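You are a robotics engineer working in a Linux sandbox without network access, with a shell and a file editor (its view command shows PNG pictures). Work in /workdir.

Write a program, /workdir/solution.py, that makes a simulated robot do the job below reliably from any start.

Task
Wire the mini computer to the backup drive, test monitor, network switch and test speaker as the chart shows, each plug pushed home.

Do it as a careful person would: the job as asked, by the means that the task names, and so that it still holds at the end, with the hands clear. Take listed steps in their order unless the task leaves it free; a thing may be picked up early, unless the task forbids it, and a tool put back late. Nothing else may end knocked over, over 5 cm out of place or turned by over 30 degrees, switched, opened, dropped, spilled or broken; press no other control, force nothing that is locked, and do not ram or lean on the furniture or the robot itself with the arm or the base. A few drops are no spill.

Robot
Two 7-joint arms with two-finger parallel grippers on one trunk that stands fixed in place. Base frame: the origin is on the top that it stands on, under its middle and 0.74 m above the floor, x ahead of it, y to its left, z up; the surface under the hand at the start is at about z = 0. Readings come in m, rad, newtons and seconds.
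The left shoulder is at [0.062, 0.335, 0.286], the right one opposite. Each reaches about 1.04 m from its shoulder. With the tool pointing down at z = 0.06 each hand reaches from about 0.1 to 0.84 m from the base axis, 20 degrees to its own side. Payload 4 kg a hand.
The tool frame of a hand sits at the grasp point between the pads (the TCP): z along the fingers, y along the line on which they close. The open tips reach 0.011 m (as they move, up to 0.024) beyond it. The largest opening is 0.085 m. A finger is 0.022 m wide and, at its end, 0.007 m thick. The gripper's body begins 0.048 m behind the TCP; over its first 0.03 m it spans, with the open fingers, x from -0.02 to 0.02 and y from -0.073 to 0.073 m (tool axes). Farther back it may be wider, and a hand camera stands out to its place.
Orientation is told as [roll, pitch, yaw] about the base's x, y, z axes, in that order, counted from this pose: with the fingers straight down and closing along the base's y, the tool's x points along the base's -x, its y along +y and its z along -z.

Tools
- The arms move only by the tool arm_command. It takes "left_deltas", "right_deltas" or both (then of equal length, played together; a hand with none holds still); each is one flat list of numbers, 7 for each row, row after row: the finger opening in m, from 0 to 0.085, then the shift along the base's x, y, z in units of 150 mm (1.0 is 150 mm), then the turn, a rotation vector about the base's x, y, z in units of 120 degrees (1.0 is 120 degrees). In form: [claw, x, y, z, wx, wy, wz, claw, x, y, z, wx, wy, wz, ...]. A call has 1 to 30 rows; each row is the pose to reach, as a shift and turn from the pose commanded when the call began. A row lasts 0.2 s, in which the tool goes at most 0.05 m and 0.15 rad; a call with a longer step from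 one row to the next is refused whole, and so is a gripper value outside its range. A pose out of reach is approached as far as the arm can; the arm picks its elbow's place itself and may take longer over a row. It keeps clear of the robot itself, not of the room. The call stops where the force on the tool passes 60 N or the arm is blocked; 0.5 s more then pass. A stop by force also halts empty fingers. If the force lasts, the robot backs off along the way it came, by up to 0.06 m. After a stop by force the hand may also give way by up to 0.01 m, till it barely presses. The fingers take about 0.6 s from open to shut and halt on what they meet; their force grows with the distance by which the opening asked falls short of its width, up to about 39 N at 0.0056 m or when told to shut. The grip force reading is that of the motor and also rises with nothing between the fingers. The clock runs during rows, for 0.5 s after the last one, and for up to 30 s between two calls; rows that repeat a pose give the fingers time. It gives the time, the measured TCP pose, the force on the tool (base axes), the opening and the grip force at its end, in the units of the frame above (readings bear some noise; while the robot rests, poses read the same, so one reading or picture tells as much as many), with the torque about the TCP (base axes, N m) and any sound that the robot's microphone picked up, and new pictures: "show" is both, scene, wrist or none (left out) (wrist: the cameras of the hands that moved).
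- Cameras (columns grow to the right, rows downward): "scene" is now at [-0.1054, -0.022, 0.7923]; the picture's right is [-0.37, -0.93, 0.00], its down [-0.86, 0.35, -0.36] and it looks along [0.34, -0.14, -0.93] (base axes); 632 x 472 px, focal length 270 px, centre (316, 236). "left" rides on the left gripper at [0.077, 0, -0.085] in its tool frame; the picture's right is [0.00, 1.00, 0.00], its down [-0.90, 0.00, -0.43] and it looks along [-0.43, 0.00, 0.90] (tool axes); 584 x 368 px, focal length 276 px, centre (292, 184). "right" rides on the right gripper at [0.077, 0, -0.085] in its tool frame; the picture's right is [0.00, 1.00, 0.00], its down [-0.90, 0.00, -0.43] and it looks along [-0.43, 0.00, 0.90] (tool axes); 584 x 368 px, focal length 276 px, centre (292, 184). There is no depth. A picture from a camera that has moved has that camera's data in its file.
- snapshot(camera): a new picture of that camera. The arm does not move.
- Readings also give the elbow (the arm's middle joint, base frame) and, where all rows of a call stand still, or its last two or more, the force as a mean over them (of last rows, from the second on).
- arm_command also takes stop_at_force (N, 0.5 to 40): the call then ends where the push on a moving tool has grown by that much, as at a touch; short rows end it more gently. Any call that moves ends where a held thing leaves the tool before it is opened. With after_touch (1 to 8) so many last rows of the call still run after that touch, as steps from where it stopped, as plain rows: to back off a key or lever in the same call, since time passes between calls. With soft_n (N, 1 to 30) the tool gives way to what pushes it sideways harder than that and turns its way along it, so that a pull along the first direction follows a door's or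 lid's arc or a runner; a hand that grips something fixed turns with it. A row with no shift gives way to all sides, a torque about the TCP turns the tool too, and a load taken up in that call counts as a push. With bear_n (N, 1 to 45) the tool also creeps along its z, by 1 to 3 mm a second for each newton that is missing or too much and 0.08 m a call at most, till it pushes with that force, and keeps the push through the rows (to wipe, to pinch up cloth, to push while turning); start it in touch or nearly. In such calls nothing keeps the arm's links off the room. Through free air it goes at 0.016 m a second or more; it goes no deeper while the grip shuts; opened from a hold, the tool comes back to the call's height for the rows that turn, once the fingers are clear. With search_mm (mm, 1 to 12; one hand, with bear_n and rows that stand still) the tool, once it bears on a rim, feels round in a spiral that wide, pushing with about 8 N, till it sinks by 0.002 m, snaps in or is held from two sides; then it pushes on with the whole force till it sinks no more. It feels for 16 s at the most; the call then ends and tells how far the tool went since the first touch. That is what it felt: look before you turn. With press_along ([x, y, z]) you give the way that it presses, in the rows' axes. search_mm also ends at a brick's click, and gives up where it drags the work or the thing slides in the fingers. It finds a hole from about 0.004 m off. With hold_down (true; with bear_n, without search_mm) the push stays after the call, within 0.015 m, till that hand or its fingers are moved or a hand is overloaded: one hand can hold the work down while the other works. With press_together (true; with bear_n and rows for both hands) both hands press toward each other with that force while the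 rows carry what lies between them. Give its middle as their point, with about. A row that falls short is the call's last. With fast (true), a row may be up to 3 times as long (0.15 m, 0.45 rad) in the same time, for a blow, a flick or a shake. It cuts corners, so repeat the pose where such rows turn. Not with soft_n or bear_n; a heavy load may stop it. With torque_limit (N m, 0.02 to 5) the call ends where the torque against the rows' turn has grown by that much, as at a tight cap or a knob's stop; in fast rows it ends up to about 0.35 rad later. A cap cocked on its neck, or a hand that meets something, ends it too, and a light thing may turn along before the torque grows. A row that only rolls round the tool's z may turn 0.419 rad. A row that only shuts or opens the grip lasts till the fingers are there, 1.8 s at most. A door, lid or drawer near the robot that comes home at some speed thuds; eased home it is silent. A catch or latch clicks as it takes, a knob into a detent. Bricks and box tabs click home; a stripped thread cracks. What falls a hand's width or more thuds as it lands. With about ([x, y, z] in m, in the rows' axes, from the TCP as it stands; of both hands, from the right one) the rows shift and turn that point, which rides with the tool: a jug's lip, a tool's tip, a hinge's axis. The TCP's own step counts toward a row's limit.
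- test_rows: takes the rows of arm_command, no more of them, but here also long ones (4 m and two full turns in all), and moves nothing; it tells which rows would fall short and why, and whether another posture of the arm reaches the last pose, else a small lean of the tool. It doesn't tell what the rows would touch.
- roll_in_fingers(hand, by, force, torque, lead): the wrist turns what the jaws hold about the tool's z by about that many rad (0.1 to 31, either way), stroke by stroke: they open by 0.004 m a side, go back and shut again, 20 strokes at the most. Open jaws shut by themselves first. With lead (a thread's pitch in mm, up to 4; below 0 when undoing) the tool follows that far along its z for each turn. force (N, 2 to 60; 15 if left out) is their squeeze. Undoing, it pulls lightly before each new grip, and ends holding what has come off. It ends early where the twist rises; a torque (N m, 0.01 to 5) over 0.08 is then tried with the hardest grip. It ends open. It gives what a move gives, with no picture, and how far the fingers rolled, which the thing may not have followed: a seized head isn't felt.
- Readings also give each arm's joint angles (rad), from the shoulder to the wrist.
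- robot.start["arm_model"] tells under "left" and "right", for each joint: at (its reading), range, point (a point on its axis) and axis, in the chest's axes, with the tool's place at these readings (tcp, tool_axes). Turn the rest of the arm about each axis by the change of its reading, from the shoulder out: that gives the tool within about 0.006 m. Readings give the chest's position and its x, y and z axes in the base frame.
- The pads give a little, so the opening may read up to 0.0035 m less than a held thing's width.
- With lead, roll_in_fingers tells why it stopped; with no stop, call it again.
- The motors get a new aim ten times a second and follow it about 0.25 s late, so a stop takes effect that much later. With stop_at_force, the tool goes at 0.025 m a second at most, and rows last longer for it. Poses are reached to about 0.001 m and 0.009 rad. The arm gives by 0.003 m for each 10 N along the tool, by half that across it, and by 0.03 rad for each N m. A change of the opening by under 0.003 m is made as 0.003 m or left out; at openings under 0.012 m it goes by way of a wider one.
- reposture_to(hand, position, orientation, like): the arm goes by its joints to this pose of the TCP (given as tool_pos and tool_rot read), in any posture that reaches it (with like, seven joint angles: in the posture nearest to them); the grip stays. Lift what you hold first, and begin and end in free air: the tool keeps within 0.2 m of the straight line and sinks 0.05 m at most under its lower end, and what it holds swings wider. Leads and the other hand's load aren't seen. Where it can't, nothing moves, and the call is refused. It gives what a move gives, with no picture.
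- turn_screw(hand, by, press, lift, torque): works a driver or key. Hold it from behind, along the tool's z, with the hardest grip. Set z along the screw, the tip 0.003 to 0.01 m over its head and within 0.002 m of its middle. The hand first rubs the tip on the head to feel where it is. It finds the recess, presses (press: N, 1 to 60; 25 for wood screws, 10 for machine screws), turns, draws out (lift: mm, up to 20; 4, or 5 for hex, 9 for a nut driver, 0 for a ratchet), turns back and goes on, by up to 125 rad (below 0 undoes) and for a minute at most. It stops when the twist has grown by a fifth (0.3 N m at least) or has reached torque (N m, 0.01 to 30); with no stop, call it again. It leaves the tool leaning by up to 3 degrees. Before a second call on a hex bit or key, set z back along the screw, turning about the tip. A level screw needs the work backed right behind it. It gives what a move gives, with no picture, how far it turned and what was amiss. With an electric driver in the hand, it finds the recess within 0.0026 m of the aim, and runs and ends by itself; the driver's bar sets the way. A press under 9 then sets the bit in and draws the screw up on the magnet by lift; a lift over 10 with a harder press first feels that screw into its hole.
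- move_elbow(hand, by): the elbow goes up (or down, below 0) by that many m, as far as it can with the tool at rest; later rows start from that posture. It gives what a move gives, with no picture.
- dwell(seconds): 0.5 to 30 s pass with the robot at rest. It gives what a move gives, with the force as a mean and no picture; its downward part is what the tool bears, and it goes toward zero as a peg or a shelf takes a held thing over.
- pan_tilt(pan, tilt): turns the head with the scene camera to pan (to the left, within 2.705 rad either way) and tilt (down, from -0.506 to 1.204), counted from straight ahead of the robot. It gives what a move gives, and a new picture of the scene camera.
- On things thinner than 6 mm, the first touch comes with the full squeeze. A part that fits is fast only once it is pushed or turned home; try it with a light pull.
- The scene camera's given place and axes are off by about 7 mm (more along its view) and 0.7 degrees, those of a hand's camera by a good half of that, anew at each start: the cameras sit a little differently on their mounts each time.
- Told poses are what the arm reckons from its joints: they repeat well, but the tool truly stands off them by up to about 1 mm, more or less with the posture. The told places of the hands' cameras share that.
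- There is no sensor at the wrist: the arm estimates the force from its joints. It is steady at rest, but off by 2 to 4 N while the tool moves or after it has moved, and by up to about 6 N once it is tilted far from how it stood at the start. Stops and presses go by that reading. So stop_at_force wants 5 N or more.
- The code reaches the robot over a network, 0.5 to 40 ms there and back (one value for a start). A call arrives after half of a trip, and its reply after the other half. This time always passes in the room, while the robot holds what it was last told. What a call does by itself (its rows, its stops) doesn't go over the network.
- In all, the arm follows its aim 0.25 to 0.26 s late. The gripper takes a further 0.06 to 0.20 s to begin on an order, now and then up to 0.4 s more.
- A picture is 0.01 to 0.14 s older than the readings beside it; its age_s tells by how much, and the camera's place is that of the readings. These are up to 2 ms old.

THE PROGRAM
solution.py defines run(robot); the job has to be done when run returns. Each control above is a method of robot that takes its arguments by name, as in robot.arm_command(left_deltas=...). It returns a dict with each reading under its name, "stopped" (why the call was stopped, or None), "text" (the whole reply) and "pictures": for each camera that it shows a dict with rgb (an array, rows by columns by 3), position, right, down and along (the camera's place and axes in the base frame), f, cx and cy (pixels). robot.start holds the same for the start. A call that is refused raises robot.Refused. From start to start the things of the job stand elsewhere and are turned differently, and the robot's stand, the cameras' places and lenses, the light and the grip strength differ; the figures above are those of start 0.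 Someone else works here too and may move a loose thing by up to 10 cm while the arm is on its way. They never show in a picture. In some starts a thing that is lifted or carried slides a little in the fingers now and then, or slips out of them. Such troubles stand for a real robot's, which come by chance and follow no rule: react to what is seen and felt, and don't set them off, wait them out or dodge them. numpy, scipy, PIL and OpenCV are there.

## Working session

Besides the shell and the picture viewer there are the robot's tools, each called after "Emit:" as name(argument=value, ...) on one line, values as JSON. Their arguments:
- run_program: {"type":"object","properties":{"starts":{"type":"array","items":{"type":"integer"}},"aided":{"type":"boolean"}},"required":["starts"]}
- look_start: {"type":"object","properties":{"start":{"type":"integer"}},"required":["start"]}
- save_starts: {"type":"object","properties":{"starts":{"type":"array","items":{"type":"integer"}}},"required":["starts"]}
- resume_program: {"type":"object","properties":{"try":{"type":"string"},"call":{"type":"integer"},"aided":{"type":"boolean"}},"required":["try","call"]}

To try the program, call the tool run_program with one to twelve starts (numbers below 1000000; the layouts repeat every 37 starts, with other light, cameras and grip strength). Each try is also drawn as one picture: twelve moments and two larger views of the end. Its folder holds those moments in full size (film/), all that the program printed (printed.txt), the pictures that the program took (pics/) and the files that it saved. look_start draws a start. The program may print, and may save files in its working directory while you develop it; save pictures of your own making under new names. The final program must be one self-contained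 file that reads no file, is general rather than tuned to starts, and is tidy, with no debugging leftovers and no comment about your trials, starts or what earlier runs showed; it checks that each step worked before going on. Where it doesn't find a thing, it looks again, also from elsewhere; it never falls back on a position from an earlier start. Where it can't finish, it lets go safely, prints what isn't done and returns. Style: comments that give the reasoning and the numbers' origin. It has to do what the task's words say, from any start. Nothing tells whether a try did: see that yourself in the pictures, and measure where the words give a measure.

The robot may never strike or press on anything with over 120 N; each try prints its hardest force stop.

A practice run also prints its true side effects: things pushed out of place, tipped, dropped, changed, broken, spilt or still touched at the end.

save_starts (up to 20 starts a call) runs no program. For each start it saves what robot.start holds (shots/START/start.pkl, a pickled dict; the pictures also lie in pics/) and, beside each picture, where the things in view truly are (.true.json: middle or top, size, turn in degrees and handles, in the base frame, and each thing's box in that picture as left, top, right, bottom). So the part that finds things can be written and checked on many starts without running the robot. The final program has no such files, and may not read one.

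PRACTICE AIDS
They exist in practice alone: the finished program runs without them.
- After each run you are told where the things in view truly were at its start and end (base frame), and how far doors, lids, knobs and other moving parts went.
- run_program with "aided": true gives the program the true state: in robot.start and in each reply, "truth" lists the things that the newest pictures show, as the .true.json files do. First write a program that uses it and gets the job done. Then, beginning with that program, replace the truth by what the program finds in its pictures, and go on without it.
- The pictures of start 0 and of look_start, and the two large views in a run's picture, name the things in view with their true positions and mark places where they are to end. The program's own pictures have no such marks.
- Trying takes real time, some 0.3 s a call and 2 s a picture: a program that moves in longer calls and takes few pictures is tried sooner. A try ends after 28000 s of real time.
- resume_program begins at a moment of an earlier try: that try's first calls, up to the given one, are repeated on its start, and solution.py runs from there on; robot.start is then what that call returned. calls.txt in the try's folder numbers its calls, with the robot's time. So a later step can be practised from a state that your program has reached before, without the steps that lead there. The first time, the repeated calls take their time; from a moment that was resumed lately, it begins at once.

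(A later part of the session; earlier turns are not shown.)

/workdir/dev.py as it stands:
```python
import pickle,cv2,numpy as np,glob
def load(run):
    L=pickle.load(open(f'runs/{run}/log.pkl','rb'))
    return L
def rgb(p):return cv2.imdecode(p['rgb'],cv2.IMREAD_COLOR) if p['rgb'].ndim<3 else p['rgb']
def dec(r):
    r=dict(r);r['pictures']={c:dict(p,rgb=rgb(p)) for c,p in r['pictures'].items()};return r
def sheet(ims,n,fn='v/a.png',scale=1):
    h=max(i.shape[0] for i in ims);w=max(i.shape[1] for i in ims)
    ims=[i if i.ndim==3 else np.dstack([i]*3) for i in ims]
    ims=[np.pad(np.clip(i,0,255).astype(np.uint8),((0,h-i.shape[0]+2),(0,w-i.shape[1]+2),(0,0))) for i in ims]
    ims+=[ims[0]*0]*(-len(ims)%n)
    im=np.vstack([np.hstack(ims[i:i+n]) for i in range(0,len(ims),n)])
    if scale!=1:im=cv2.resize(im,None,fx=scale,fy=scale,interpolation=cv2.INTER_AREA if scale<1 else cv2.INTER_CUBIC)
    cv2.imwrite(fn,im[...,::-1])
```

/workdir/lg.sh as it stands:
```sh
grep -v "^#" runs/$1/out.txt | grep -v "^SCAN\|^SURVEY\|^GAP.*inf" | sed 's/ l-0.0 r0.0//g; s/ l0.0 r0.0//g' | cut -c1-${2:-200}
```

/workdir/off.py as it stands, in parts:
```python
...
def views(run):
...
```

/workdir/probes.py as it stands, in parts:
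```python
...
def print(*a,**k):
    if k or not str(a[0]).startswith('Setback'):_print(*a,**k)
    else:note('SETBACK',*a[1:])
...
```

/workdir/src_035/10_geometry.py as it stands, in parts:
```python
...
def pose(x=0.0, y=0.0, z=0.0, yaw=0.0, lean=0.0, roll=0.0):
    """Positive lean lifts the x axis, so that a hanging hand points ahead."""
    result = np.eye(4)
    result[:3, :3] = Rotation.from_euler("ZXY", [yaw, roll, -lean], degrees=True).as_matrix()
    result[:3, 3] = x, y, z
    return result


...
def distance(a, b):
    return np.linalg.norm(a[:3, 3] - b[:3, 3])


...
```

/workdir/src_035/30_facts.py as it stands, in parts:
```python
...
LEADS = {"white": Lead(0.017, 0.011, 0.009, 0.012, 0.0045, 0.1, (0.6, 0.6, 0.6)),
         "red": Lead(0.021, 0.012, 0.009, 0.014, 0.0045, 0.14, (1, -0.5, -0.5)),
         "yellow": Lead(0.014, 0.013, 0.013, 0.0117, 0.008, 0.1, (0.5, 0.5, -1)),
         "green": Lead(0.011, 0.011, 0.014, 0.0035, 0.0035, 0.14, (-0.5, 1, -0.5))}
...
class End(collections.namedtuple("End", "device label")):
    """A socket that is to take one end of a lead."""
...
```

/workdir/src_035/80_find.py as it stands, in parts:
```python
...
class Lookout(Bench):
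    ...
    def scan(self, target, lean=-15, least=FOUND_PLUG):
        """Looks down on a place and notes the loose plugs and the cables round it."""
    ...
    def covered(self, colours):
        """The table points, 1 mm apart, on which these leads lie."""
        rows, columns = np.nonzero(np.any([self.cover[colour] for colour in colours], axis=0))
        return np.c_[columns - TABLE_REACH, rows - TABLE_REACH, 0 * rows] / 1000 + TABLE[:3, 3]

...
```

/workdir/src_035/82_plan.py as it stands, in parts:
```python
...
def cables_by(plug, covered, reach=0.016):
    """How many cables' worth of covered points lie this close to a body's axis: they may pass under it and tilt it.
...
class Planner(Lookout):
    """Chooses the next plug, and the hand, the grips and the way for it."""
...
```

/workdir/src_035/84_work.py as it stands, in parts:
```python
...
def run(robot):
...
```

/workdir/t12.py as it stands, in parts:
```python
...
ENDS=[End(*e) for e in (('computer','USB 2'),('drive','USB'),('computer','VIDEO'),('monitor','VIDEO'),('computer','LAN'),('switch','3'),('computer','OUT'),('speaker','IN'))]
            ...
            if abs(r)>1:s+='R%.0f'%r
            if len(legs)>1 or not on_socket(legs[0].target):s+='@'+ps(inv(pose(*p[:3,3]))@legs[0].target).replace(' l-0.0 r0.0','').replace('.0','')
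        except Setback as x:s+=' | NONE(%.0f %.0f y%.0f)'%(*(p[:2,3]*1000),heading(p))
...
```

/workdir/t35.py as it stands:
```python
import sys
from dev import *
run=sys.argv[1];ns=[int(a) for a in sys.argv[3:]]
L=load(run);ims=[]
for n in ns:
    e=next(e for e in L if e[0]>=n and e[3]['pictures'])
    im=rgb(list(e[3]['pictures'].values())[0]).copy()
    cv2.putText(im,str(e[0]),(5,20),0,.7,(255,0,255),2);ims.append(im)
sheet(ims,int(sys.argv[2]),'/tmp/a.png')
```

View /tmp/a.png

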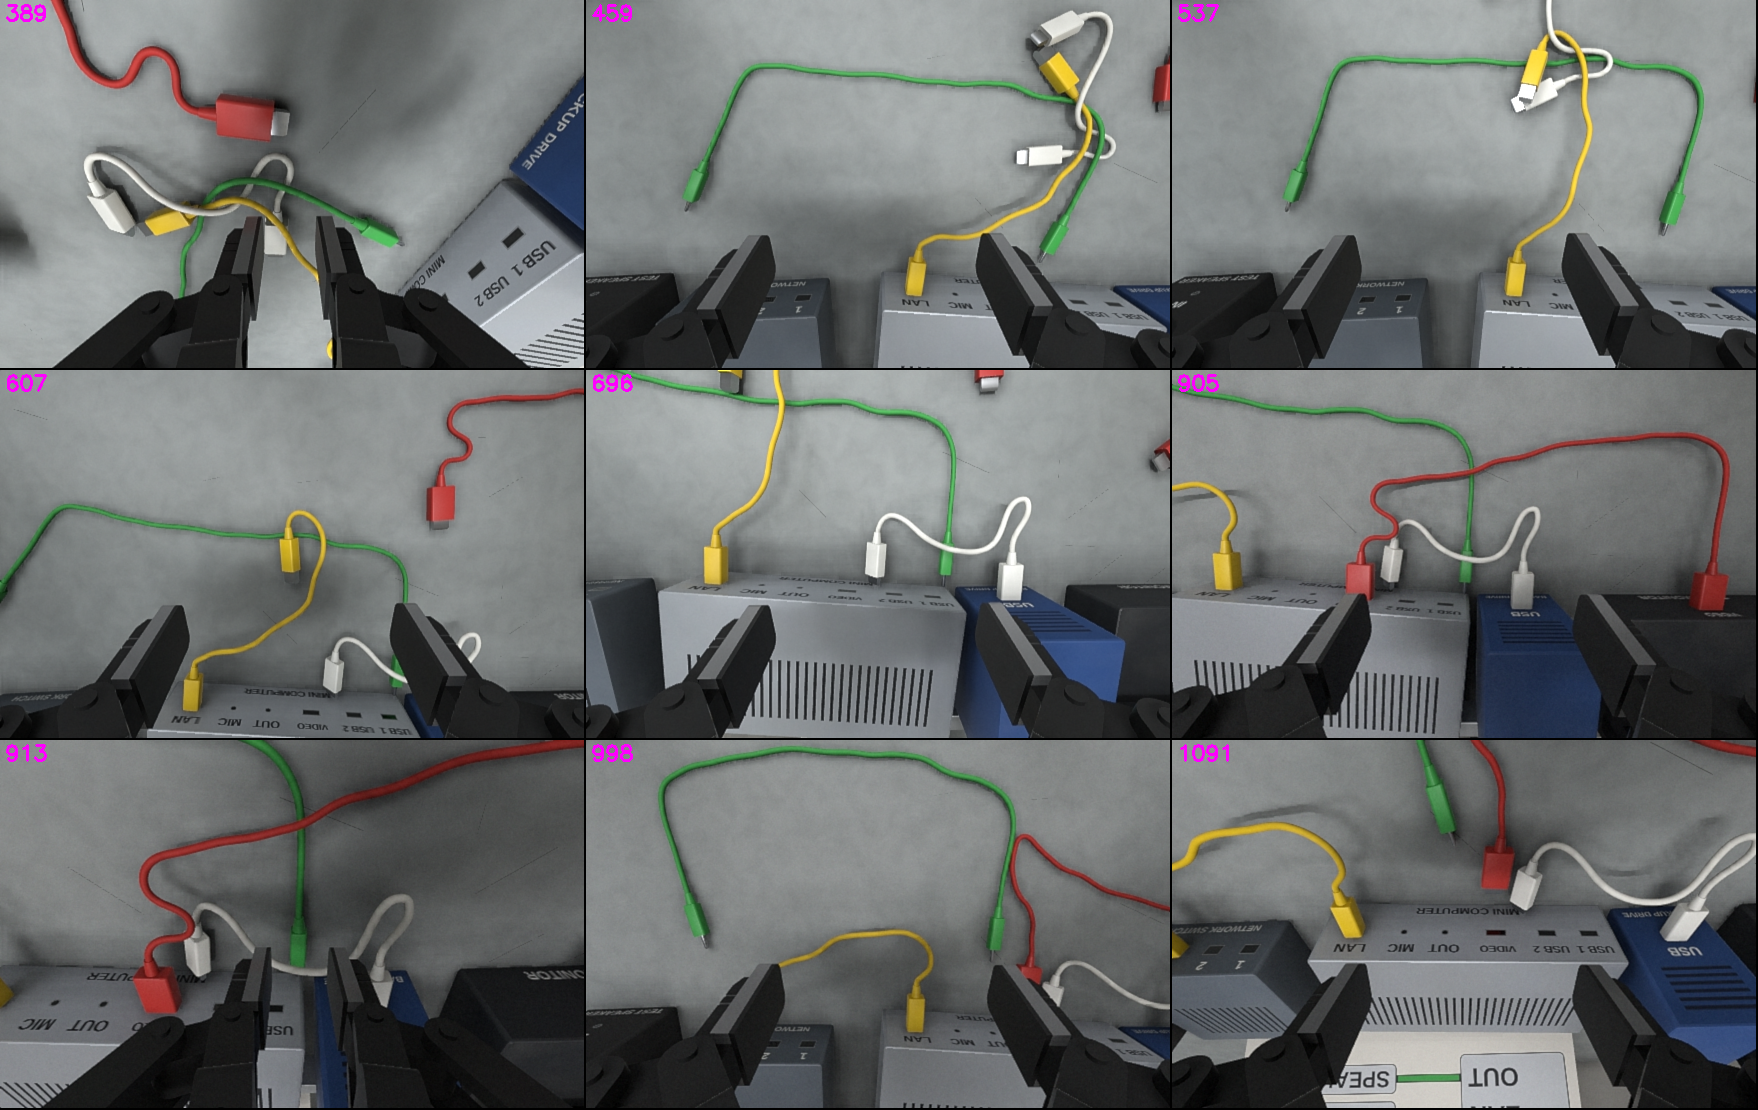

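```bash
cd /workdir && awk '/^#696 /{p=1} /^#707 /{p=0} /^#718 /{p=1} /^#729 /{p=0} /^#740 /{p=1} /^#751 /{p=0} /^#1095 /{p=1} /^#1101 /{p=0} /^#1116 /{p=1} /^#1123 /{p=0} /^#1138 /{p=1} /^#1149 /{p=0} p' runs/035_start1499/out.txt | sed 's/ l-0.0 r0.0//g; s/ l0.0 r0.0//g; s/ q \[[^]]*\] ey[-0-9.]*//' | cut -c1-190; python3 t35.py 035_start1499 3 699 708 721 730 743 752 1098 1119 1141; grep -i -n "white" runs/035_start1499/printed.txt | head
```

```text
#696 arm r t1723 (369.1 63.3 163.7 | y0.1 l-14.9 r0.0) F [ 0.3 -0.2 -1.2] o85.3 PIC
SCAN {'w': ['(384 62 y-4)'], 'r': ['(208 143 y-86)', '(264 320 y-138)'], 'y': ['(214 -57 y-11)'], 'g': ['(386 129 y-3)', '(301 -278 y-41)']}
MOVE ('computer', 'USB 2') 8.9 right (20, 0.006, 0.001, 0.007) (384 62 y-4) (346 219 y-30)
#697 arm r t1726 (354.5 -0.9 270.3 | y-0.0 l-14.9 r0.1) F [ 0.2  0.1 -0.9] o85.3 
#698 rep r t1728 (355.7 -1.2 270.0 | y-3.6 l20.1 r0.1) F [ 1.1  0.5 -1.3] o85.3 
#699 arm r t1729 (370.7 63.4 160.0 | y-3.8 l20.0 r-0.1) F [ 1.7  0.1 -1.4] o31.6 
#700 arm r t1733 (370.8 63.3 85.7 | y-3.7 l20.0 r0.0) F [ 1.   0.1 -1.1] o31.6 PIC
#701 arm r t1735 (365.6 63.1 56.2 | y-6.7 l20.0 r-0.1) F [ 1.3  1.2 -0.6] o31.6 
#702 arm r t1737 (364.5 62.7 25.9 | y-6.7 l20.0 r-0.1) F [1.3 1.3 0. ] o31.6 
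#703 arm r t1739 (364.7 63.1 26.6 | y-6.7 l20.0 r0.0) F [1.6 2.9 1.4] o19.2 
#704 arm r t1740 (364.7 62.2 41.2 | y-6.7 l19.9 r-0.1) F [ 0.2  0.6 -1.3] o19.2 
#705 arm r t1741 (364.8 62.4 40.8 | y-6.7 l20.0 r-0.1) F [ 0.5  0.7 -1.5] o19.2 
#706 arm r t1742 (364.8 62.4 40.7 | y-6.7 l20.0 r-0.1) F [ 0.8  0.5 -1.6] o27.5 
SETBACK the fingers did not shut on the plug alone
#718 arm r t1771 (372.7 63.6 162.9 | y-0.1 l-15.0 r-0.1) F [ 0.3  0.4 -0.8] o85.3 PIC
SCAN {'w': ['(383 58 y-10)'], 'r': ['(216 159 y5)', '(264 320 y-138)'], 'y': ['(213 -56 y-11)'], 'g': ['(386 129 y-3)']}
MOVE ('computer', 'USB 2') 9.8 right (0, 0.024, 0.001, 0.007) (383 58 y-10) (346 99 y0)
#719 arm r t1774 (356.7 -1.5 270.5 | y-0.1 l-15.0 r0.0) F [ 1.2  0.2 -1.9] o85.3 
#720 rep r t1775 (347.8 -1.9 270.2 | y-9.7 l0.1 r0.2) F [ 0.4 -0.1 -1.5] o85.3 
#721 arm r t1777 (359.2 62.6 159.9 | y-9.7 l0.1 r0.0) F [ 1.1  0.7 -0.3] o31.6 
#722 arm r t1780 (359.3 61.5 85.2 | y-9.7 l-0.0 r0.1) F [ 0.9  0.3 -0.9] o31.6 PIC
#723 arm r t1782 (356.5 61.5 54.5 | y-10.2 l-0.0 r0.1) F [-0.5  0.5 -0.4] o31.6 
#724 arm r t1784 (356.7 61.5 24.8 | y-10.2 l-0.0 r0.1) F [ 1.1  0.9 -0.3] o31.6 
#725 arm r t1786 (356.7 61.5 24.9 | y-10.2 l0.1 r0.1) F [1.1 0.9 0.2] o19.7 
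#726 arm r t1787 (356.2 61.6 40.4 | y-10.2 l-0.0 r0.1) F [ 1.2  1.5 -1.5] o19.7 
#727 arm r t1788 (356.3 61.6 40.2 | y-10.2 l-0.0 r0.1) F [ 1.2  1.5 -1.5] o19.7 
#728 arm r t1790 (356.3 61.6 40.2 | y-10.2 l-0.0 r0.1) F [ 1.1  1.3 -1.2] o28.1 
SETBACK the fingers did not shut on the plug alone
#740 arm r t1818 (371.5 60.5 163.7 | y-0.1 l-14.9 r0.0) F [ 1.3  0.8 -1.6] o85.3 PIC
SCAN {'w': ['(384 57 y-10)'], 'r': ['(217 159 y4)', '(264 320 y-138)'], 'y': ['(213 -56 y-11)'], 'g': ['(386 129 y-3)']}
MOVE ('computer', 'USB 2') 11.3 right (20, 0.015, 0.001, 0.0035) (384 57 y-10) (346 259 y30)
#741 arm r t1820 (356.0 -3.8 270.0 | y-0.3 l-14.8 r0.1) F [ 0.8  0.8 -2.3] o85.3 
#742 rep r t1823 (348.8 -2.5 269.8 | y-10.2 l19.9 r0.0) F [ 1.4  0.2 -0.9] o85.3 
#743 arm r t1825 (362.0 61.5 159.1 | y-10.4 l19.8 r-0.1) F [ 1.8  0.5 -1.4] o23.5 
#744 arm r t1828 (361.8 61.1 86.0 | y-10.4 l19.8 r-0.1) F [ 0.8  0.9 -1. ] o23.5 PIC
#745 arm r t1830 (357.7 61.4 55.3 | y-17.3 l20.0 r-0.1) F [ 1.   0.3 -0.5] o23.5 
#746 arm r t1832 (357.7 60.9 26.2 | y-17.3 l20.0 r-0.0) F [ 0.8  0.3 -0.2] o23.5 
#747 arm r t1834 (357.8 60.5 26.4 | y-17.4 l20.0 r0.0) F [ 0.6 -0.4  2.4] o19.7 
#748 arm r t1835 (357.8 60.7 41.5 | y-17.4 l19.9 r0.0) F [ 0.6  0.3 -2. ] o19.7 
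#749 arm r t1836 (357.6 60.8 41.0 | y-17.3 l20.0 r-0.0) F [ 0.7  0.4 -1.9] o19.7 
#750 arm r t1838 (357.6 60.8 41.0 | y-17.3 l20.0 r-0.0) F [ 0.4  0.2 -1.8] o28.1 
SETBACK the fingers did not shut on the plug alone
#1095 arm l t2665 (367.8 61.5 163.7 | y0.0 l-14.9 r-0.1) F [-0.2  1.8  0.4] o84.8 PIC
SCAN {'w': ['(380 60 y-7)'], 'r': [], 'y': [], 'g': ['(316 5 y11)']}
PLAN ('computer', 'USB 2') right ((30, 0.006, 0.0052, 0.007), '(380 60 y-7)', '(316.2 116.6 5.5 | y-0.0)', 0) ((5, 0.02, 0.001, 0.007), '(316 117 y0)', '(391.2 76.6 36.0 | y-3.4)', 0) cpu 16
#1096 arm l t2670 (353.1 88.1 270.3 | y0.1 l-14.9 r-0.1) F [-0.2 -0.4 -1. ] o84.8 
#1097 rep l t2672 (479.6 280.1 620.8 | y26.4 l39.4 r-24.1) F [ 1.7 -0.1  2.8] o84.8 
#1098 rep r t2684 (348.4 -1.4 270.5 | y-7.1 l30.1 r0.2) F [ 1.8  2.1 -1.4] o85.3 
#1099 arm r t2685 (360.5 62.3 159.5 | y-7.3 l30.1 r-0.3) F [ 1.9  1.  -1.7] o31.3 
#1100 arm r t2689 (360.7 62.1 89.7 | y-7.2 l30.0 r-0.2) F [ 1.4  1.7 -0.8] o31.3 PIC
SETBACK the plug is no longer where it was
#1116 arm r t2727 (368.5 61.7 163.4 | y0.0 l-15.0 r0.2) F [ 0.7 -0.2 -0.8] o85.3 PIC
SCAN {'w': ['(381 60 y-7)'], 'r': [], 'y': [], 'g': ['(317 5 y11)']}
MOVE ('computer', 'USB 2') 11.9 right (20, 0.006, 0.0052, 0.0035) (381 60 y-7) (342 137 y30)
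PLAN ('computer', 'USB 2') right ((20, 0.006, 0.0052, 0.0035), '(381 60 y-7)', '(317.3 156.9 5.5 | y-0.0)', 0) ((5, 0.02, 0.001, 0.007), '(317 157 y0)', '(392.3 76.9 36.0 | y-3.3)', 0) cpu 1
#1117 arm r t2732 (353.8 -2.6 270.7 | y-0.0 l-14.9 r0.3) F [ 1.2  0.8 -1.7] o85.3 
#1118 rep r t2734 (352.5 -1.9 270.0 | y-6.9 l20.0 r0.0) F [ 0.9  2.1 -2.1] o85.3 
#1119 arm r t2736 (365.5 62.8 159.7 | y-6.6 l19.9 r-0.1) F [ 1.7  0.4 -1.2] o23.5 
#1120 arm r t2739 (365.5 61.5 89.9 | y-6.6 l19.8 r-0.1) F [ 1.1  1.7 -1.1] o23.5 PIC
#1121 arm r t2741 (362.3 60.3 59.8 | y-13.5 l20.2 r0.0) F [ 0.9  1.8 -0.8] o23.5 
#1122 arm r t2743 (362.3 61.1 38.1 | y-13.5 l20.1 r0.0) F [ 0.8  1.6 -0.1] o23.5  stopped in row 5 (right hand): the force on the tool changed by as much as was asked; the commanded pose now
SETBACK the right arm was stopped on its way
#1138 arm r t2784 (369.2 62.0 163.3 | y0.1 l-15.0 r0.2) F [ 0.8  0.2 -1.2] o84.8 PIC
SCAN {'w': ['(381 60 y-7)'], 'r': [], 'y': [], 'g': ['(317 5 y11)']}
MOVE ('computer', 'USB 2') 13.2 right (10, 0.015, 0.0052, 0.0035) (381 60 y-7) (342 137 y30)
PLAN ('computer', 'USB 2') right ((10, 0.015, 0.0052, 0.0035), '(381 60 y-7)', '(317.2 76.9 5.5 | y-0.0)', 0) ((5, 0.02, 0.001, 0.007), '(317 77 y0)', '(392.2 76.9 36.0 | y-3.2)', 0) cpu 175
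#1139 arm r t2789 (354.8 -1.6 270.2 | y0.1 l-14.9 r0.2) F [ 1.   1.2 -1. ] o84.8 
#1140 rep r t2791 (349.5 -1.4 270.2 | y-6.9 l10.1 r-0.1) F [ 1.4  1.1 -1.9] o84.8 
#1141 arm r t2792 (361.6 62.1 159.7 | y-7.1 l10.0 r-0.4) F [ 1.1  0.8 -0.8] o23.5 
#1142 arm r t2796 (362.2 62.2 90.2 | y-7.0 l10.0 r-0.3) F [ 1.9  1.3 -0.2] o23.5 PIC
#1143 arm r t2798 (358.8 61.6 59.7 | y-11.2 l9.9 r-0.3) F [ 1.   1.5 -0.7] o23.5 
#1144 arm r t2800 (358.8 65.7 35.3 | y-11.2 l10.0 r0.1) F [0.1 3.  8.6] o24.3 
#1145 arm r t2802 (358.8 63.8 36.2 | y-11.2 l9.9 r0.3) F [-0.9  0.  11.3] o13.2 
#1146 arm r t2803 (358.6 61.5 45.0 | y-11.2 l10.0 r0.0) F [-0.5  0.8 -1.6] o12.4 
#1147 arm r t2804 (358.6 61.7 45.0 | y-11.2 l10.0 r0.0) F [-0.6  0.8 -1.7] o12.4 
#1148 arm r t2805 (358.6 61.7 45.0 | y-11.2 l10.0 r0.0) F [-0.3  1.  -1.5] o24.8 
SETBACK the fingers did not shut on the plug alone
```

View /tmp/a.png

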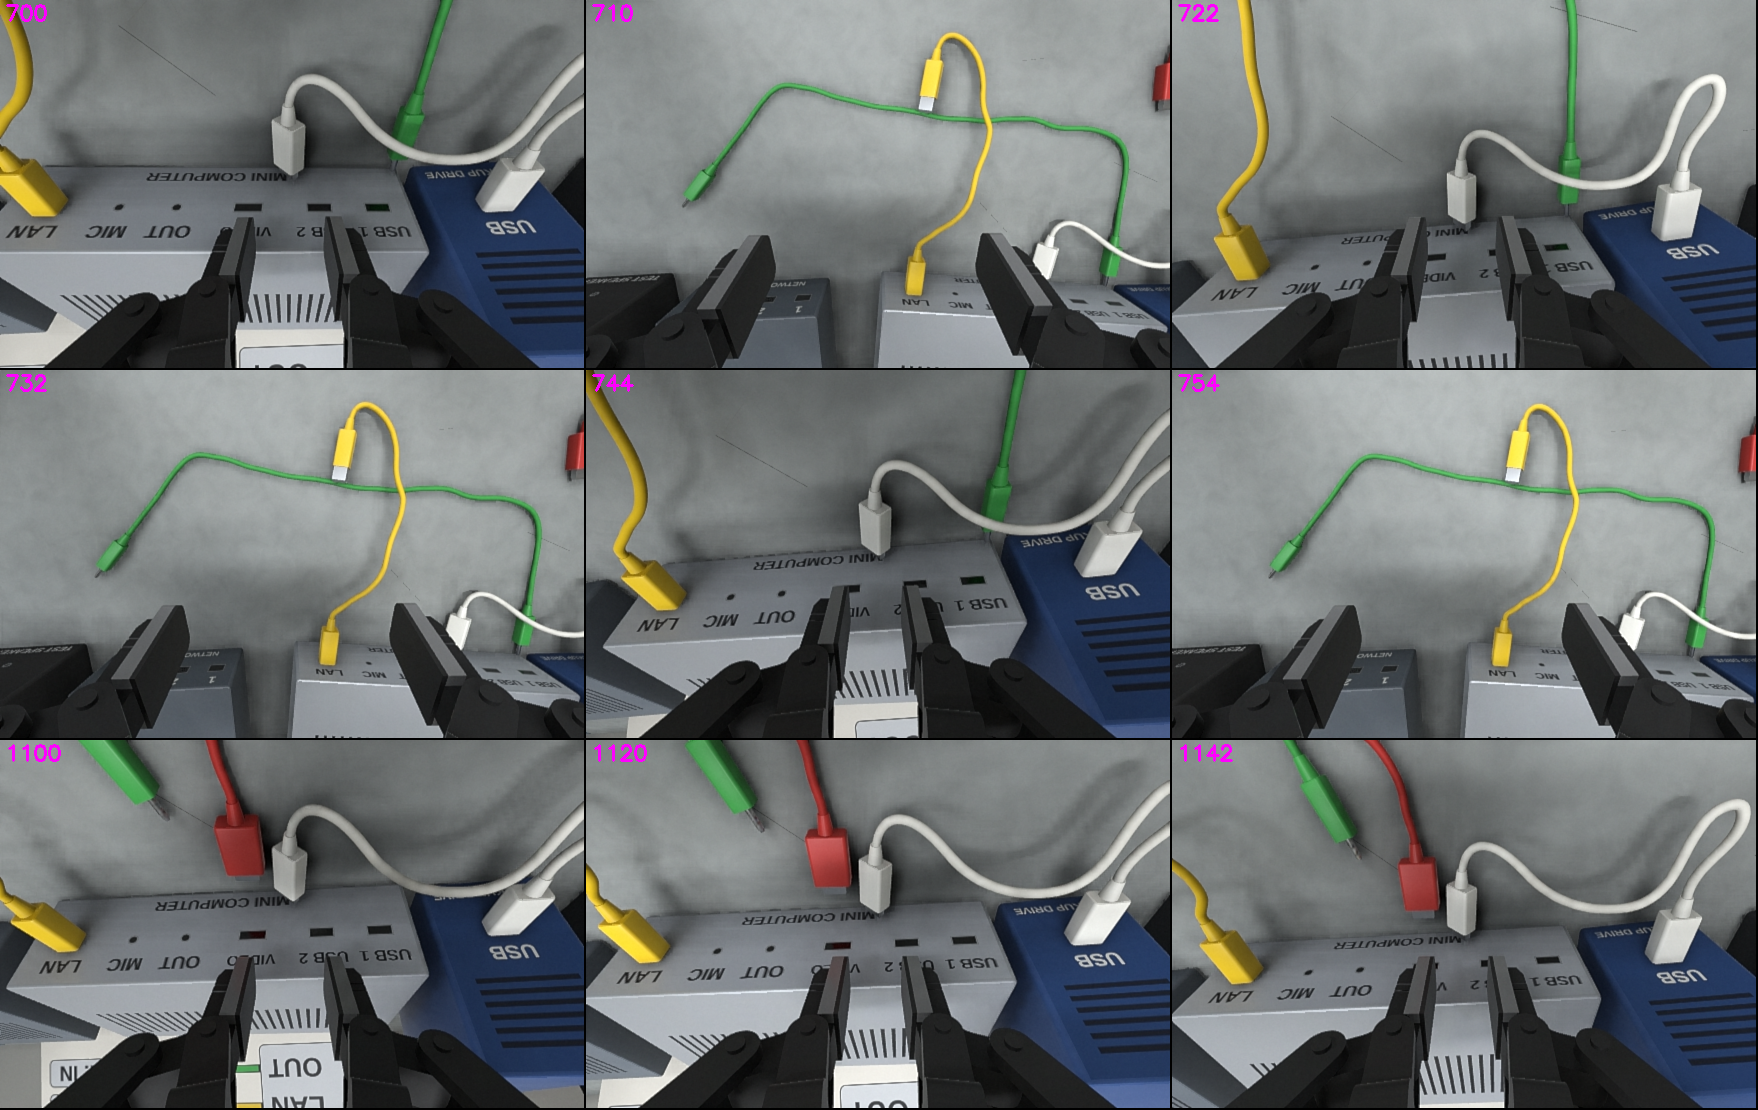

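```bash
cd /workdir; sh lg.sh 035_start1503 170 | tail -32;  awk '/^#322 /{p=1} /^#337 /{p=0} p' runs/035_start1510/out.txt | sed 's/ l-0.0 r0.0//g; s/ l0.0 r0.0//g; s/ q \[[^]]*\] ey[-0-9.]*//' | cut -c1-290; python3 t35.py 035_start1503 3 372 398 420 440 452 465 492 512 540
```

```text
GAP ('computer', 'VIDEO') -0.50 
GAP ('computer', 'LAN') 0.00 
GAP ('computer', 'OUT') -0.25 
GAP ('drive', 'USB') -0.75 
GAP ('monitor', 'VIDEO') 0.05 
GAP ('switch', '3') 0.05 
PLAN ('speaker', 'IN') left ((0, 0.015, 0.001, 0.007), '(340 -276 y56)', '(348.8 -328.5 5.5 | y-0.0)', 0) ((20, 0.02, 0.001, 0.007), '(349 -329 y0)', '(398.8 -348.5 36.0 
HELD (-0.6 0.0 0.3 | y-0.0 l0.1 r0.0) 
SHIFT -10.5 PITCH -9.0
HELD (-0.1 0.0 -0.3 | y-0.0 l-0.1 r0.0) 
CARRIED 
SHIFT -11.7 PITCH 1.5
SETBACK the plug has slid in the fingers
MOVE ('speaker', 'IN') 3.1 right (0, 0.024, 0.001, 0.0035) (334 -325 y22) (324 -388 y0)
PLAN ('speaker', 'IN') right ((0, 0.024, 0.001, 0.0035), '(334 -325 y22)', '(323.5 -388.3 5.5 | y-0.0)', 0) cpu 113
HELD (-0.9 0.0 -0.3 | y-0.0) 
PLAN ('speaker', 'IN') right ((0, 0.006, 0.001, 0.0035), '(324 -390 y-8)', '(323.8 -348.6 5.5 | y-30.0)', 0) cpu 131
HELD (0.4 0.0 0.0 | y-0.0 l0.1 r0.0) 
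PLAN ('speaker', 'IN') left ((20, 0.02, 0.001, 0.007), '(324 -342 y9)', '(398.7 -348.7 36.0 | y-0.2)', 0) cpu 133
HELD (0.4 0.0 -0.3 | y-0.0 l-0.2 r0.0) 
CARRIED 
SHIFT -0.5 PITCH 1.5
PRESS [0.  0.7] SNAP peak 21 [ 0.5  0.2 -0.1] [-21.   4.   2.] -13.9:-0 -11.8:-1 -10.9:2 -10.0:5 -9.7:6 -9.1:7 -6.8:7 -6.1:8 -5.7:10 -5.4:11 -5.0:13 -4.8:14 -4.4:17 -4.2:
GAP ('computer', 'USB 2') -0.25 
GAP ('computer', 'VIDEO') -0.25 
GAP ('computer', 'LAN') -0.25 
GAP ('computer', 'OUT') -0.25 
GAP ('drive', 'USB') -0.50 
GAP ('monitor', 'VIDEO') 0.05 
GAP ('switch', '3') 0.05 
GAP ('speaker', 'IN') -0.45 
cpu 136
#322 arm r t774 (358.6 118.5 269.9 | y0.2 l9.7 r0.2) F [-1.1  1.1 -0.5] o28.7 
#323 rep r t788 (120.0 -850.1 420.2 | y-44.8 l-0.0 r0.1) F [-1.1  1.3 -1.6] o28.7 
#324 rep l t791 (310.3 -176.7 270.2 | y4.2 l19.9 r0.1) F [ 0.2  0.  -0.5] o85.1 
#325 arm l t792 (305.1 -316.2 159.6 | y3.8 l20.1 r0.3) F [-1.9 -1.9 -1.9] o85.1 
#326 arm l t794 (306.0 -315.9 130.9 | y3.7 l20.1 r0.1) F [-0.3 -2.3 -2.1] o85.1 PIC
SURVEY switch (371.2 -311.6 0.0 | y4.0)
GAP ('switch', '3') inf 
#327 arm l t797 (310.5 -175.9 270.7 | y3.7 l20.1 r0.0) F [ 0.7  0.4 -1.8] o85.1 
#328 rep l t798 (329.4 -173.5 270.3 | y0.1 l14.9 r0.0) F [-0.1 -1.1 -2.3] o85.1 
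#329 arm l t800 (333.8 -312.3 160.2 | y0.3 l15.2 r0.2) F [-1.1  1.  -2.7] o0.0 
#330 arm l t802 (333.9 -311.8 120.2 | y0.2 l15.2 r0.0) F [-0.2  0.4 -2.1] o0.0 PIC
#331 arm l t807 (346.9 -311.3 39.8 | y0.2 l15.1 r0.0) F [ 2.3 -0.6 -2.3] o0.0 
#332 arm l t808 (355.3 -312.6 41.2 | y0.3 l14.7 r0.0) F [ 2.2  2.  -1.3] o0.0  stopped in row 4 (left hand): the force on the tool passed its limit at 60 N (the readings are from after the stop); the commanded pose is now the measured one
#333 arm l t809 (333.8 -312.5 40.4 | y0.1 l15.0 r0.0) F [ 0.9  1.5 -3.1] o0.0 
#334 arm l t822 (328.9 -173.8 269.0 | y0.0 l15.0 r-0.1) F [ 1.3  1.7 -3.4] o0.0 
#335 rep l t822 (310.5 -173.6 269.5 | y0.2 l20.0 r0.1) F [ 0.3 -0.2 -3.6] o0.0 
#336 arm l t825 (306.8 -312.4 160.7 | y-0.0 l20.1 r0.0) F [ 0.6  1.3 -2.5] o84.8 
```

View /tmp/a.png

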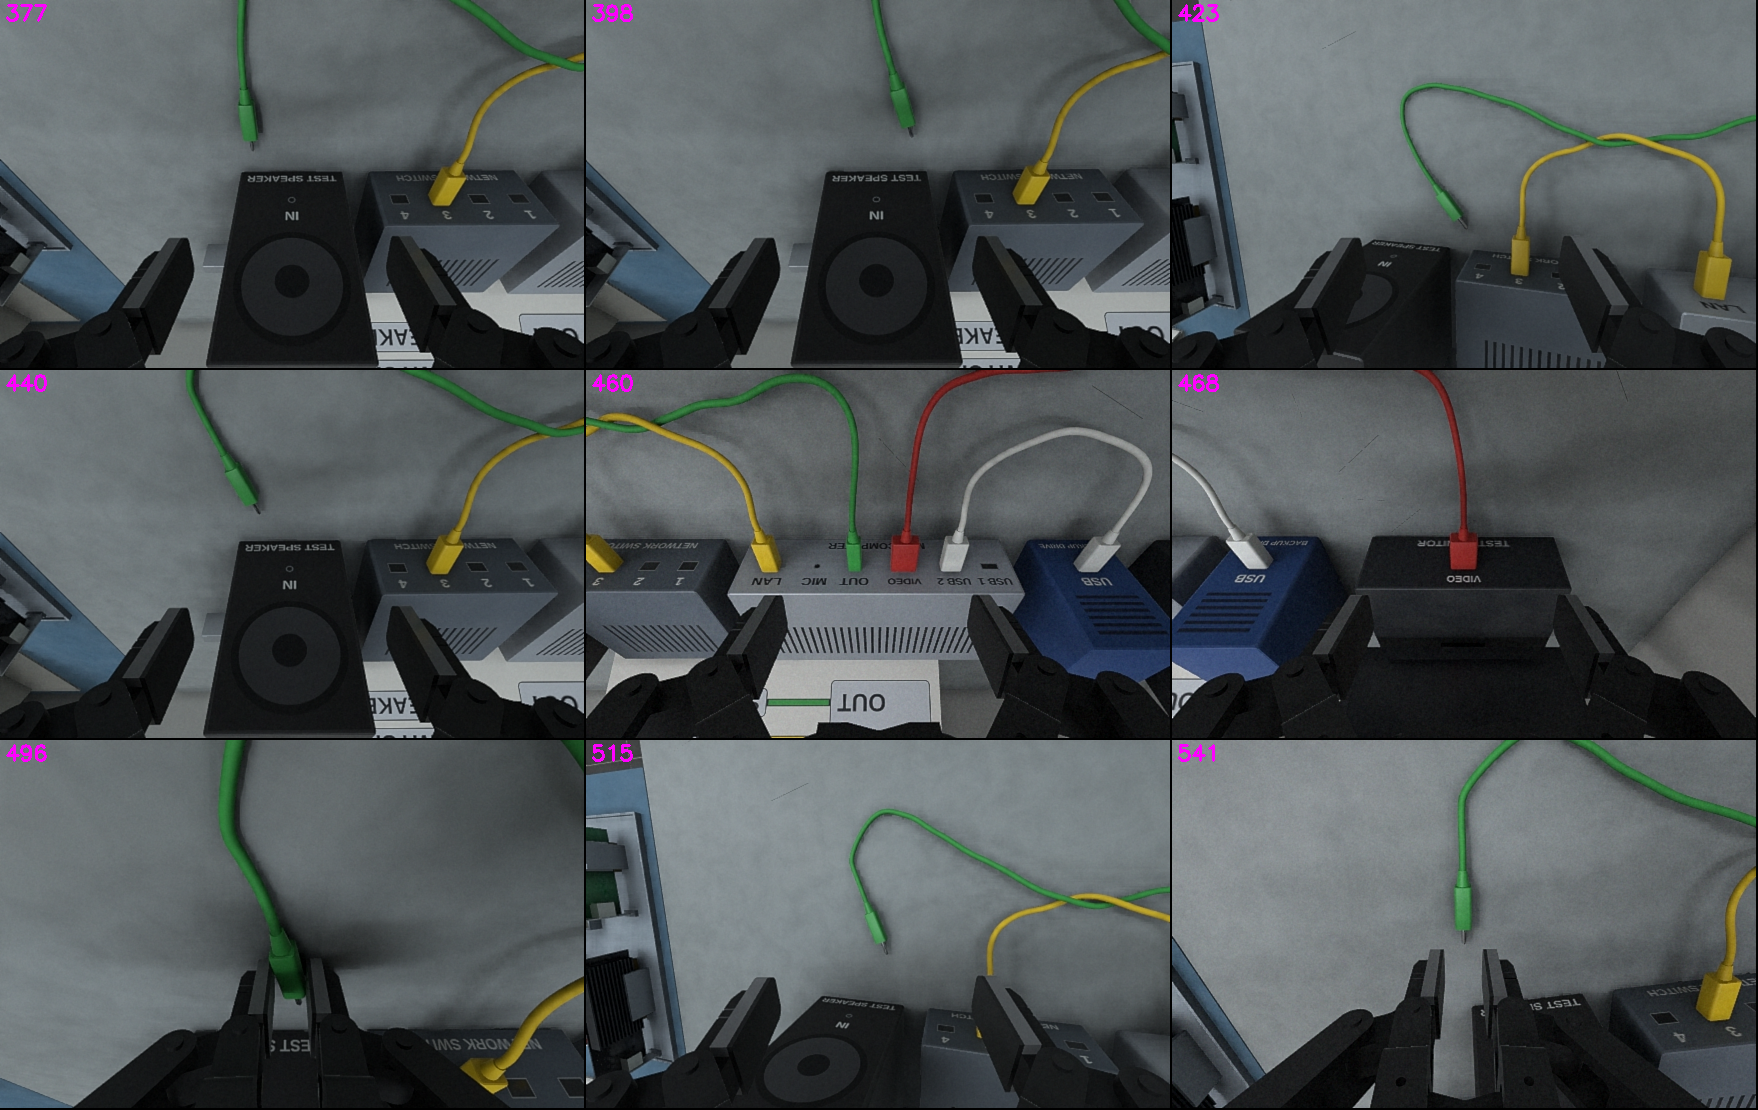

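```bash
cd /workdir && cat runs/035_start1510/printed.txt | head; grep -n "^332\|^333" runs/035_start1510/calls.txt | cut -c1-400; grep -c "passed its limit" runs/0[23]*/out.txt | grep -v ":0"; grep -B1 -h "passed its limit" runs/0[23]*/out.txt | sed 's/ q \[[^]]*\] ey[-0-9.]*//' | cut -c1-140; cat t31.py | head -40; cat t30.py | head -40
```

```text
All plugs are home.
332:332 808.0 s arm_command
333:333 808.9 s arm_command
runs/035_start1510/out.txt:1
#331 arm l t807 (346.9 -311.3 39.8 | y0.2 l15.1 r0.0) F [ 2.3 -0.6 -2.3] o0.0 
#332 arm l t808 (355.3 -312.6 41.2 | y0.3 l14.7 r0.0) F [ 2.2  2.  -1.3] o0.0  stopped in row 4 (left hand): the force on the tool passed it
# false positives of trapped() on logged scans
from off import *
from t12 import ENDS
import sys
def one(run):
    class R:start=pickle.load(open('shots/0/start.pkl','rb'))
    b=Planner(R);b.ends=ENDS;out=[];cnt=0
    for n,tag,v,r in views(run):
        if tag!='scan':continue
        b.devices=r['devices'];b.seated={End(*e) for e in r['seated']}
        b.look_at=lambda *a:v
        c=v.camera;t=c[:3,3]-c[:3,2]*c[2,3]/c[2,2];tg=pose(*t[:2])
        b.scan(tg)
        for col in LEADS:
            for p in b.loose[col]:
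                if distance(p,tg)>.04:continue
                cnt+=1;P={e.colour for e in b.seated}-{col}
                a=[round(float(sum(cables_by(p@pose(-s),b.covered([k]),LEADS[col].width/2) for k in P)),2) for s in (0,.033,.066)]
                ins=[e.colour for e in b.seated if e.device=='computer' and e.colour!=col and beyond_outline(b.lead_with(e,b.socket(e)).corners,(p@pose(-.015))[None,:2,3])[0]<0]
                if sum(a)>.03 or ins:out.append('%d %s (%.0f %.0f) %s %s'%(n,col,*p[:2,3]*1000,a,ins))
    return run,cnt,out
if __name__=='__main__':
    import multiprocessing as mp
    runs=[os.path.basename(d) for k in('020','022','023','024','032','033') for d in sorted(glob.glob('runs/%s_start*'%k))]
    for s in mp.Pool(4).imap(one,runs):print(*s[:2],*s[2],sep='\n   ' if s[2] else ' ',flush=True)
from t29 import *
import time
b,P=state23();e=ENDS[7]
so=[((r/20)**2,b.socket(e)@pose(roll=r)) for r in (0,-15,15,-30,30,40)]
for f in ('443','488','488','488','488'):
    v=pview(P+f+'_left.png');b.look_at=lambda *a:v;b.loose['green']=[]
    b.scan(pose(*(v.camera@pose(z=.27))[:2,3]));p=b.plug_for(e);t=time.time()
    legs=b.plan(e,p)
    print(f,ps(p),legs[0].grip.hand.side,[(tuple(l.grip)[2:],ps(l.target)) for l in legs],'%.0fs'%(time.time()-t),flush=True)
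    if not on_socket(legs[-1].target):b.left_at[e].append(legs[-1].target)
print('direct cost (best hand) by plug place and yaw')
for yaw in (0,17):
  for x in (.346,.32,.295,.27,.245):
    print(yaw,x,[round(min(b.best_leg(e,h,pose(x,y,.0055,yaw=yaw),so)[0] for h in b.hands),1) for y in (-.39,-.36,-.33,-.30,-.27)],flush=True)
```

```bash
cd /workdir && cat > t36.py <<'E'
# wider trapped zone + cable over the tip, on logged scans
from off import *
from t12 import ENDS
import sys
def one(run):
    class R:start=pickle.load(open('shots/0/start.pkl','rb'))
    b=Planner(R);b.ends=ENDS;out=[];cnt=0
    try:V=views(run)
    except Exception as e:return run,0,[str(e)]
    for n,tag,v,r in V:
        if tag!='scan' or (run.endswith('1499') and n>320):continue
        b.devices=r['devices'];b.seated={End(*e) for e in r['seated']}
        b.look_at=lambda *a:v
        c=v.camera;t=c[:3,3]-c[:3,2]*c[2,3]/c[2,2];tg=pose(*t[:2])
        b.scan(tg)
        for col in LEADS:
            for p in b.loose[col]:
                if distance(p,tg)>.04:continue
                cnt+=1;P={e.colour for e in b.seated}-{col}
                a=[[round(float(sum(cables_by(p@pose(-s),b.covered([k]),LEADS[col].width/2+w) for k in P)),2) for s in (0,.03)] for w in (0,.004,.007,.011)]
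                if sum(a[-1])>.1:out.append('%d %s (%.0f %.0f) %s'%(n,col,*p[:2,3]*1000,a))
    return run,cnt,out
if __name__=='__main__':
    import multiprocessing as mp
    runs=[os.path.basename(d) for k in('035','024','023','022','020') for d in sorted(glob.glob('runs/%s_start*'%k))]
    tot=0
    for s in mp.Pool(2).imap(one,runs):
        tot+=s[1]
        if s[2]:print(*s[:2],*s[2],sep='\n   ',flush=True)
    print(tot)
E
timeout 570 python3 t36.py
```

```text
035_start1484
   16
   473 green (294 12) [[0.45, 0.77], [0.83, 1.32], [1.08, 1.62], [1.4, 2.0]]
035_start1492
   13
   214 green (257 -114) [[0.0, 0.0], [0.27, 0.0], [0.27, 0.0], [0.27, 0.0]]
035_start1494
   16
   178 green (284 43) [[0.0, 0.02], [0.22, 0.23], [0.5, 0.37], [1.0, 0.55]]
   259 red (255 -87) [[0.0, 0.13], [0.0, 0.13], [0.0, 0.13], [0.0, 0.13]]
035_start1499
   19
   115 green (260 51) [[0.0, 0.12], [0.0, 0.12], [0.0, 0.12], [0.0, 0.12]]
   169 white (293 -82) [[0.37, 0.62], [2.53, 2.52], [2.83, 2.97], [2.83, 3.03]]
   227 white (294 -83) [[0.0, 0.0], [0.58, 0.02], [2.2, 0.82], [3.13, 2.23]]
   261 white (281 -65) [[0.73, 2.98], [2.12, 3.28], [3.02, 3.53], [3.4, 3.78]]
   276 white (283 -71) [[0.0, 0.28], [0.0, 0.97], [0.0, 1.43], [0.0, 2.07]]
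   299 white (283 -71) [[0.0, 0.22], [0.0, 0.85], [0.0, 1.32], [0.0, 1.95]]
   311 white (283 -70) [[0.0, 2.42], [0.2, 3.22], [0.65, 3.53], [1.45, 3.62]]
024_start42
   16
   268 red (351 -44) [[1.08, 2.2], [1.7, 2.67], [2.17, 2.98], [2.68, 3.42]]
   282 red (351 -44) [[1.08, 2.3], [1.7, 2.77], [2.2, 3.08], [2.77, 3.5]]
   384 red (356 -48) [[0.42, 2.68], [1.0, 3.28], [1.4, 3.57], [1.93, 3.77]]
   395 red (356 -49) [[0.17, 2.97], [0.65, 3.73], [1.12, 4.03], [1.73, 4.15]]
   494 red (279 -28) [[0.3, 0.0], [0.88, 0.0], [1.42, 0.0], [2.12, 0.0]]
   512 red (292 -59) [[1.67, 1.32], [2.37, 1.6], [2.93, 1.72], [3.62, 1.75]]
024_start49
   12
   229 green (256 -114) [[0.0, 0.0], [0.4, 0.0], [0.4, 0.0], [0.4, 0.0]]
024_start51
   16
   190 green (283 45) [[0.02, 0.03], [0.23, 0.28], [0.53, 0.4], [1.03, 0.6]]
023_start38
   13
   222 green (250 7) [[0.0, 0.17], [0.0, 0.17], [0.0, 0.17], [0.0, 0.17]]
023_start42
   15
   268 red (351 -44) [[1.0, 2.27], [1.63, 2.72], [2.13, 3.07], [2.72, 3.45]]
   282 red (351 -44) [[0.88, 2.38], [1.48, 2.85], [1.97, 3.18], [2.52, 3.57]]
   386 red (355 -48) [[0.37, 2.88], [0.98, 3.53], [1.45, 3.82], [2.08, 4.02]]
   397 red (356 -49) [[0.2, 2.92], [0.67, 3.67], [1.13, 4.02], [1.75, 4.18]]
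   520 red (300 -58) [[0.0, 1.2], [0.0, 1.88], [0.08, 2.43], [0.48, 3.07]]
022_start14
   19
   207 green (284 40) [[0.02, 0.1], [0.28, 0.47], [0.5, 0.63], [1.23, 0.85]]
   288 red (252 -85) [[0.0, 0.12], [0.0, 0.12], [0.0, 0.12], [0.0, 0.12]]
022_start19
   19
   116 green (260 51) [[0.0, 0.2], [0.0, 0.2], [0.0, 0.2], [0.0, 0.2]]
   228 green (210 75) [[0.02, 0.0], [0.25, 0.0], [0.25, 0.0], [0.25, 0.0]]
020_start12
   12
   219 green (257 -114) [[0.0, 0.0], [0.42, 0.0], [0.42, 0.0], [0.42, 0.0]]
020_start14
   29
   184 green (280 42) [[0.0, 0.02], [0.23, 0.25], [0.53, 0.43], [1.0, 0.63]]
   271 red (253 -111) [[0.0, 0.12], [0.0, 0.12], [0.0, 0.12], [0.0, 0.12]]
   335 red (252 -108) [[0.0, 0.12], [0.0, 0.12], [0.0, 0.12], [0.0, 0.12]]
   497 red (248 -100) [[0.0, 0.15], [0.0, 0.15], [0.0, 0.15], [0.0, 0.15]]
   826 red (321 -9) [[0.0, 0.0], [0.58, 0.0], [1.78, 0.0], [2.55, 0.08]]
020_start19
   25
   116 green (260 51) [[0.0, 0.22], [0.0, 0.22], [0.0, 0.22], [0.0, 0.22]]
   229 green (215 72) [[0.02, 0.0], [0.2, 0.0], [0.2, 0.0], [0.2, 0.0]]
559
```

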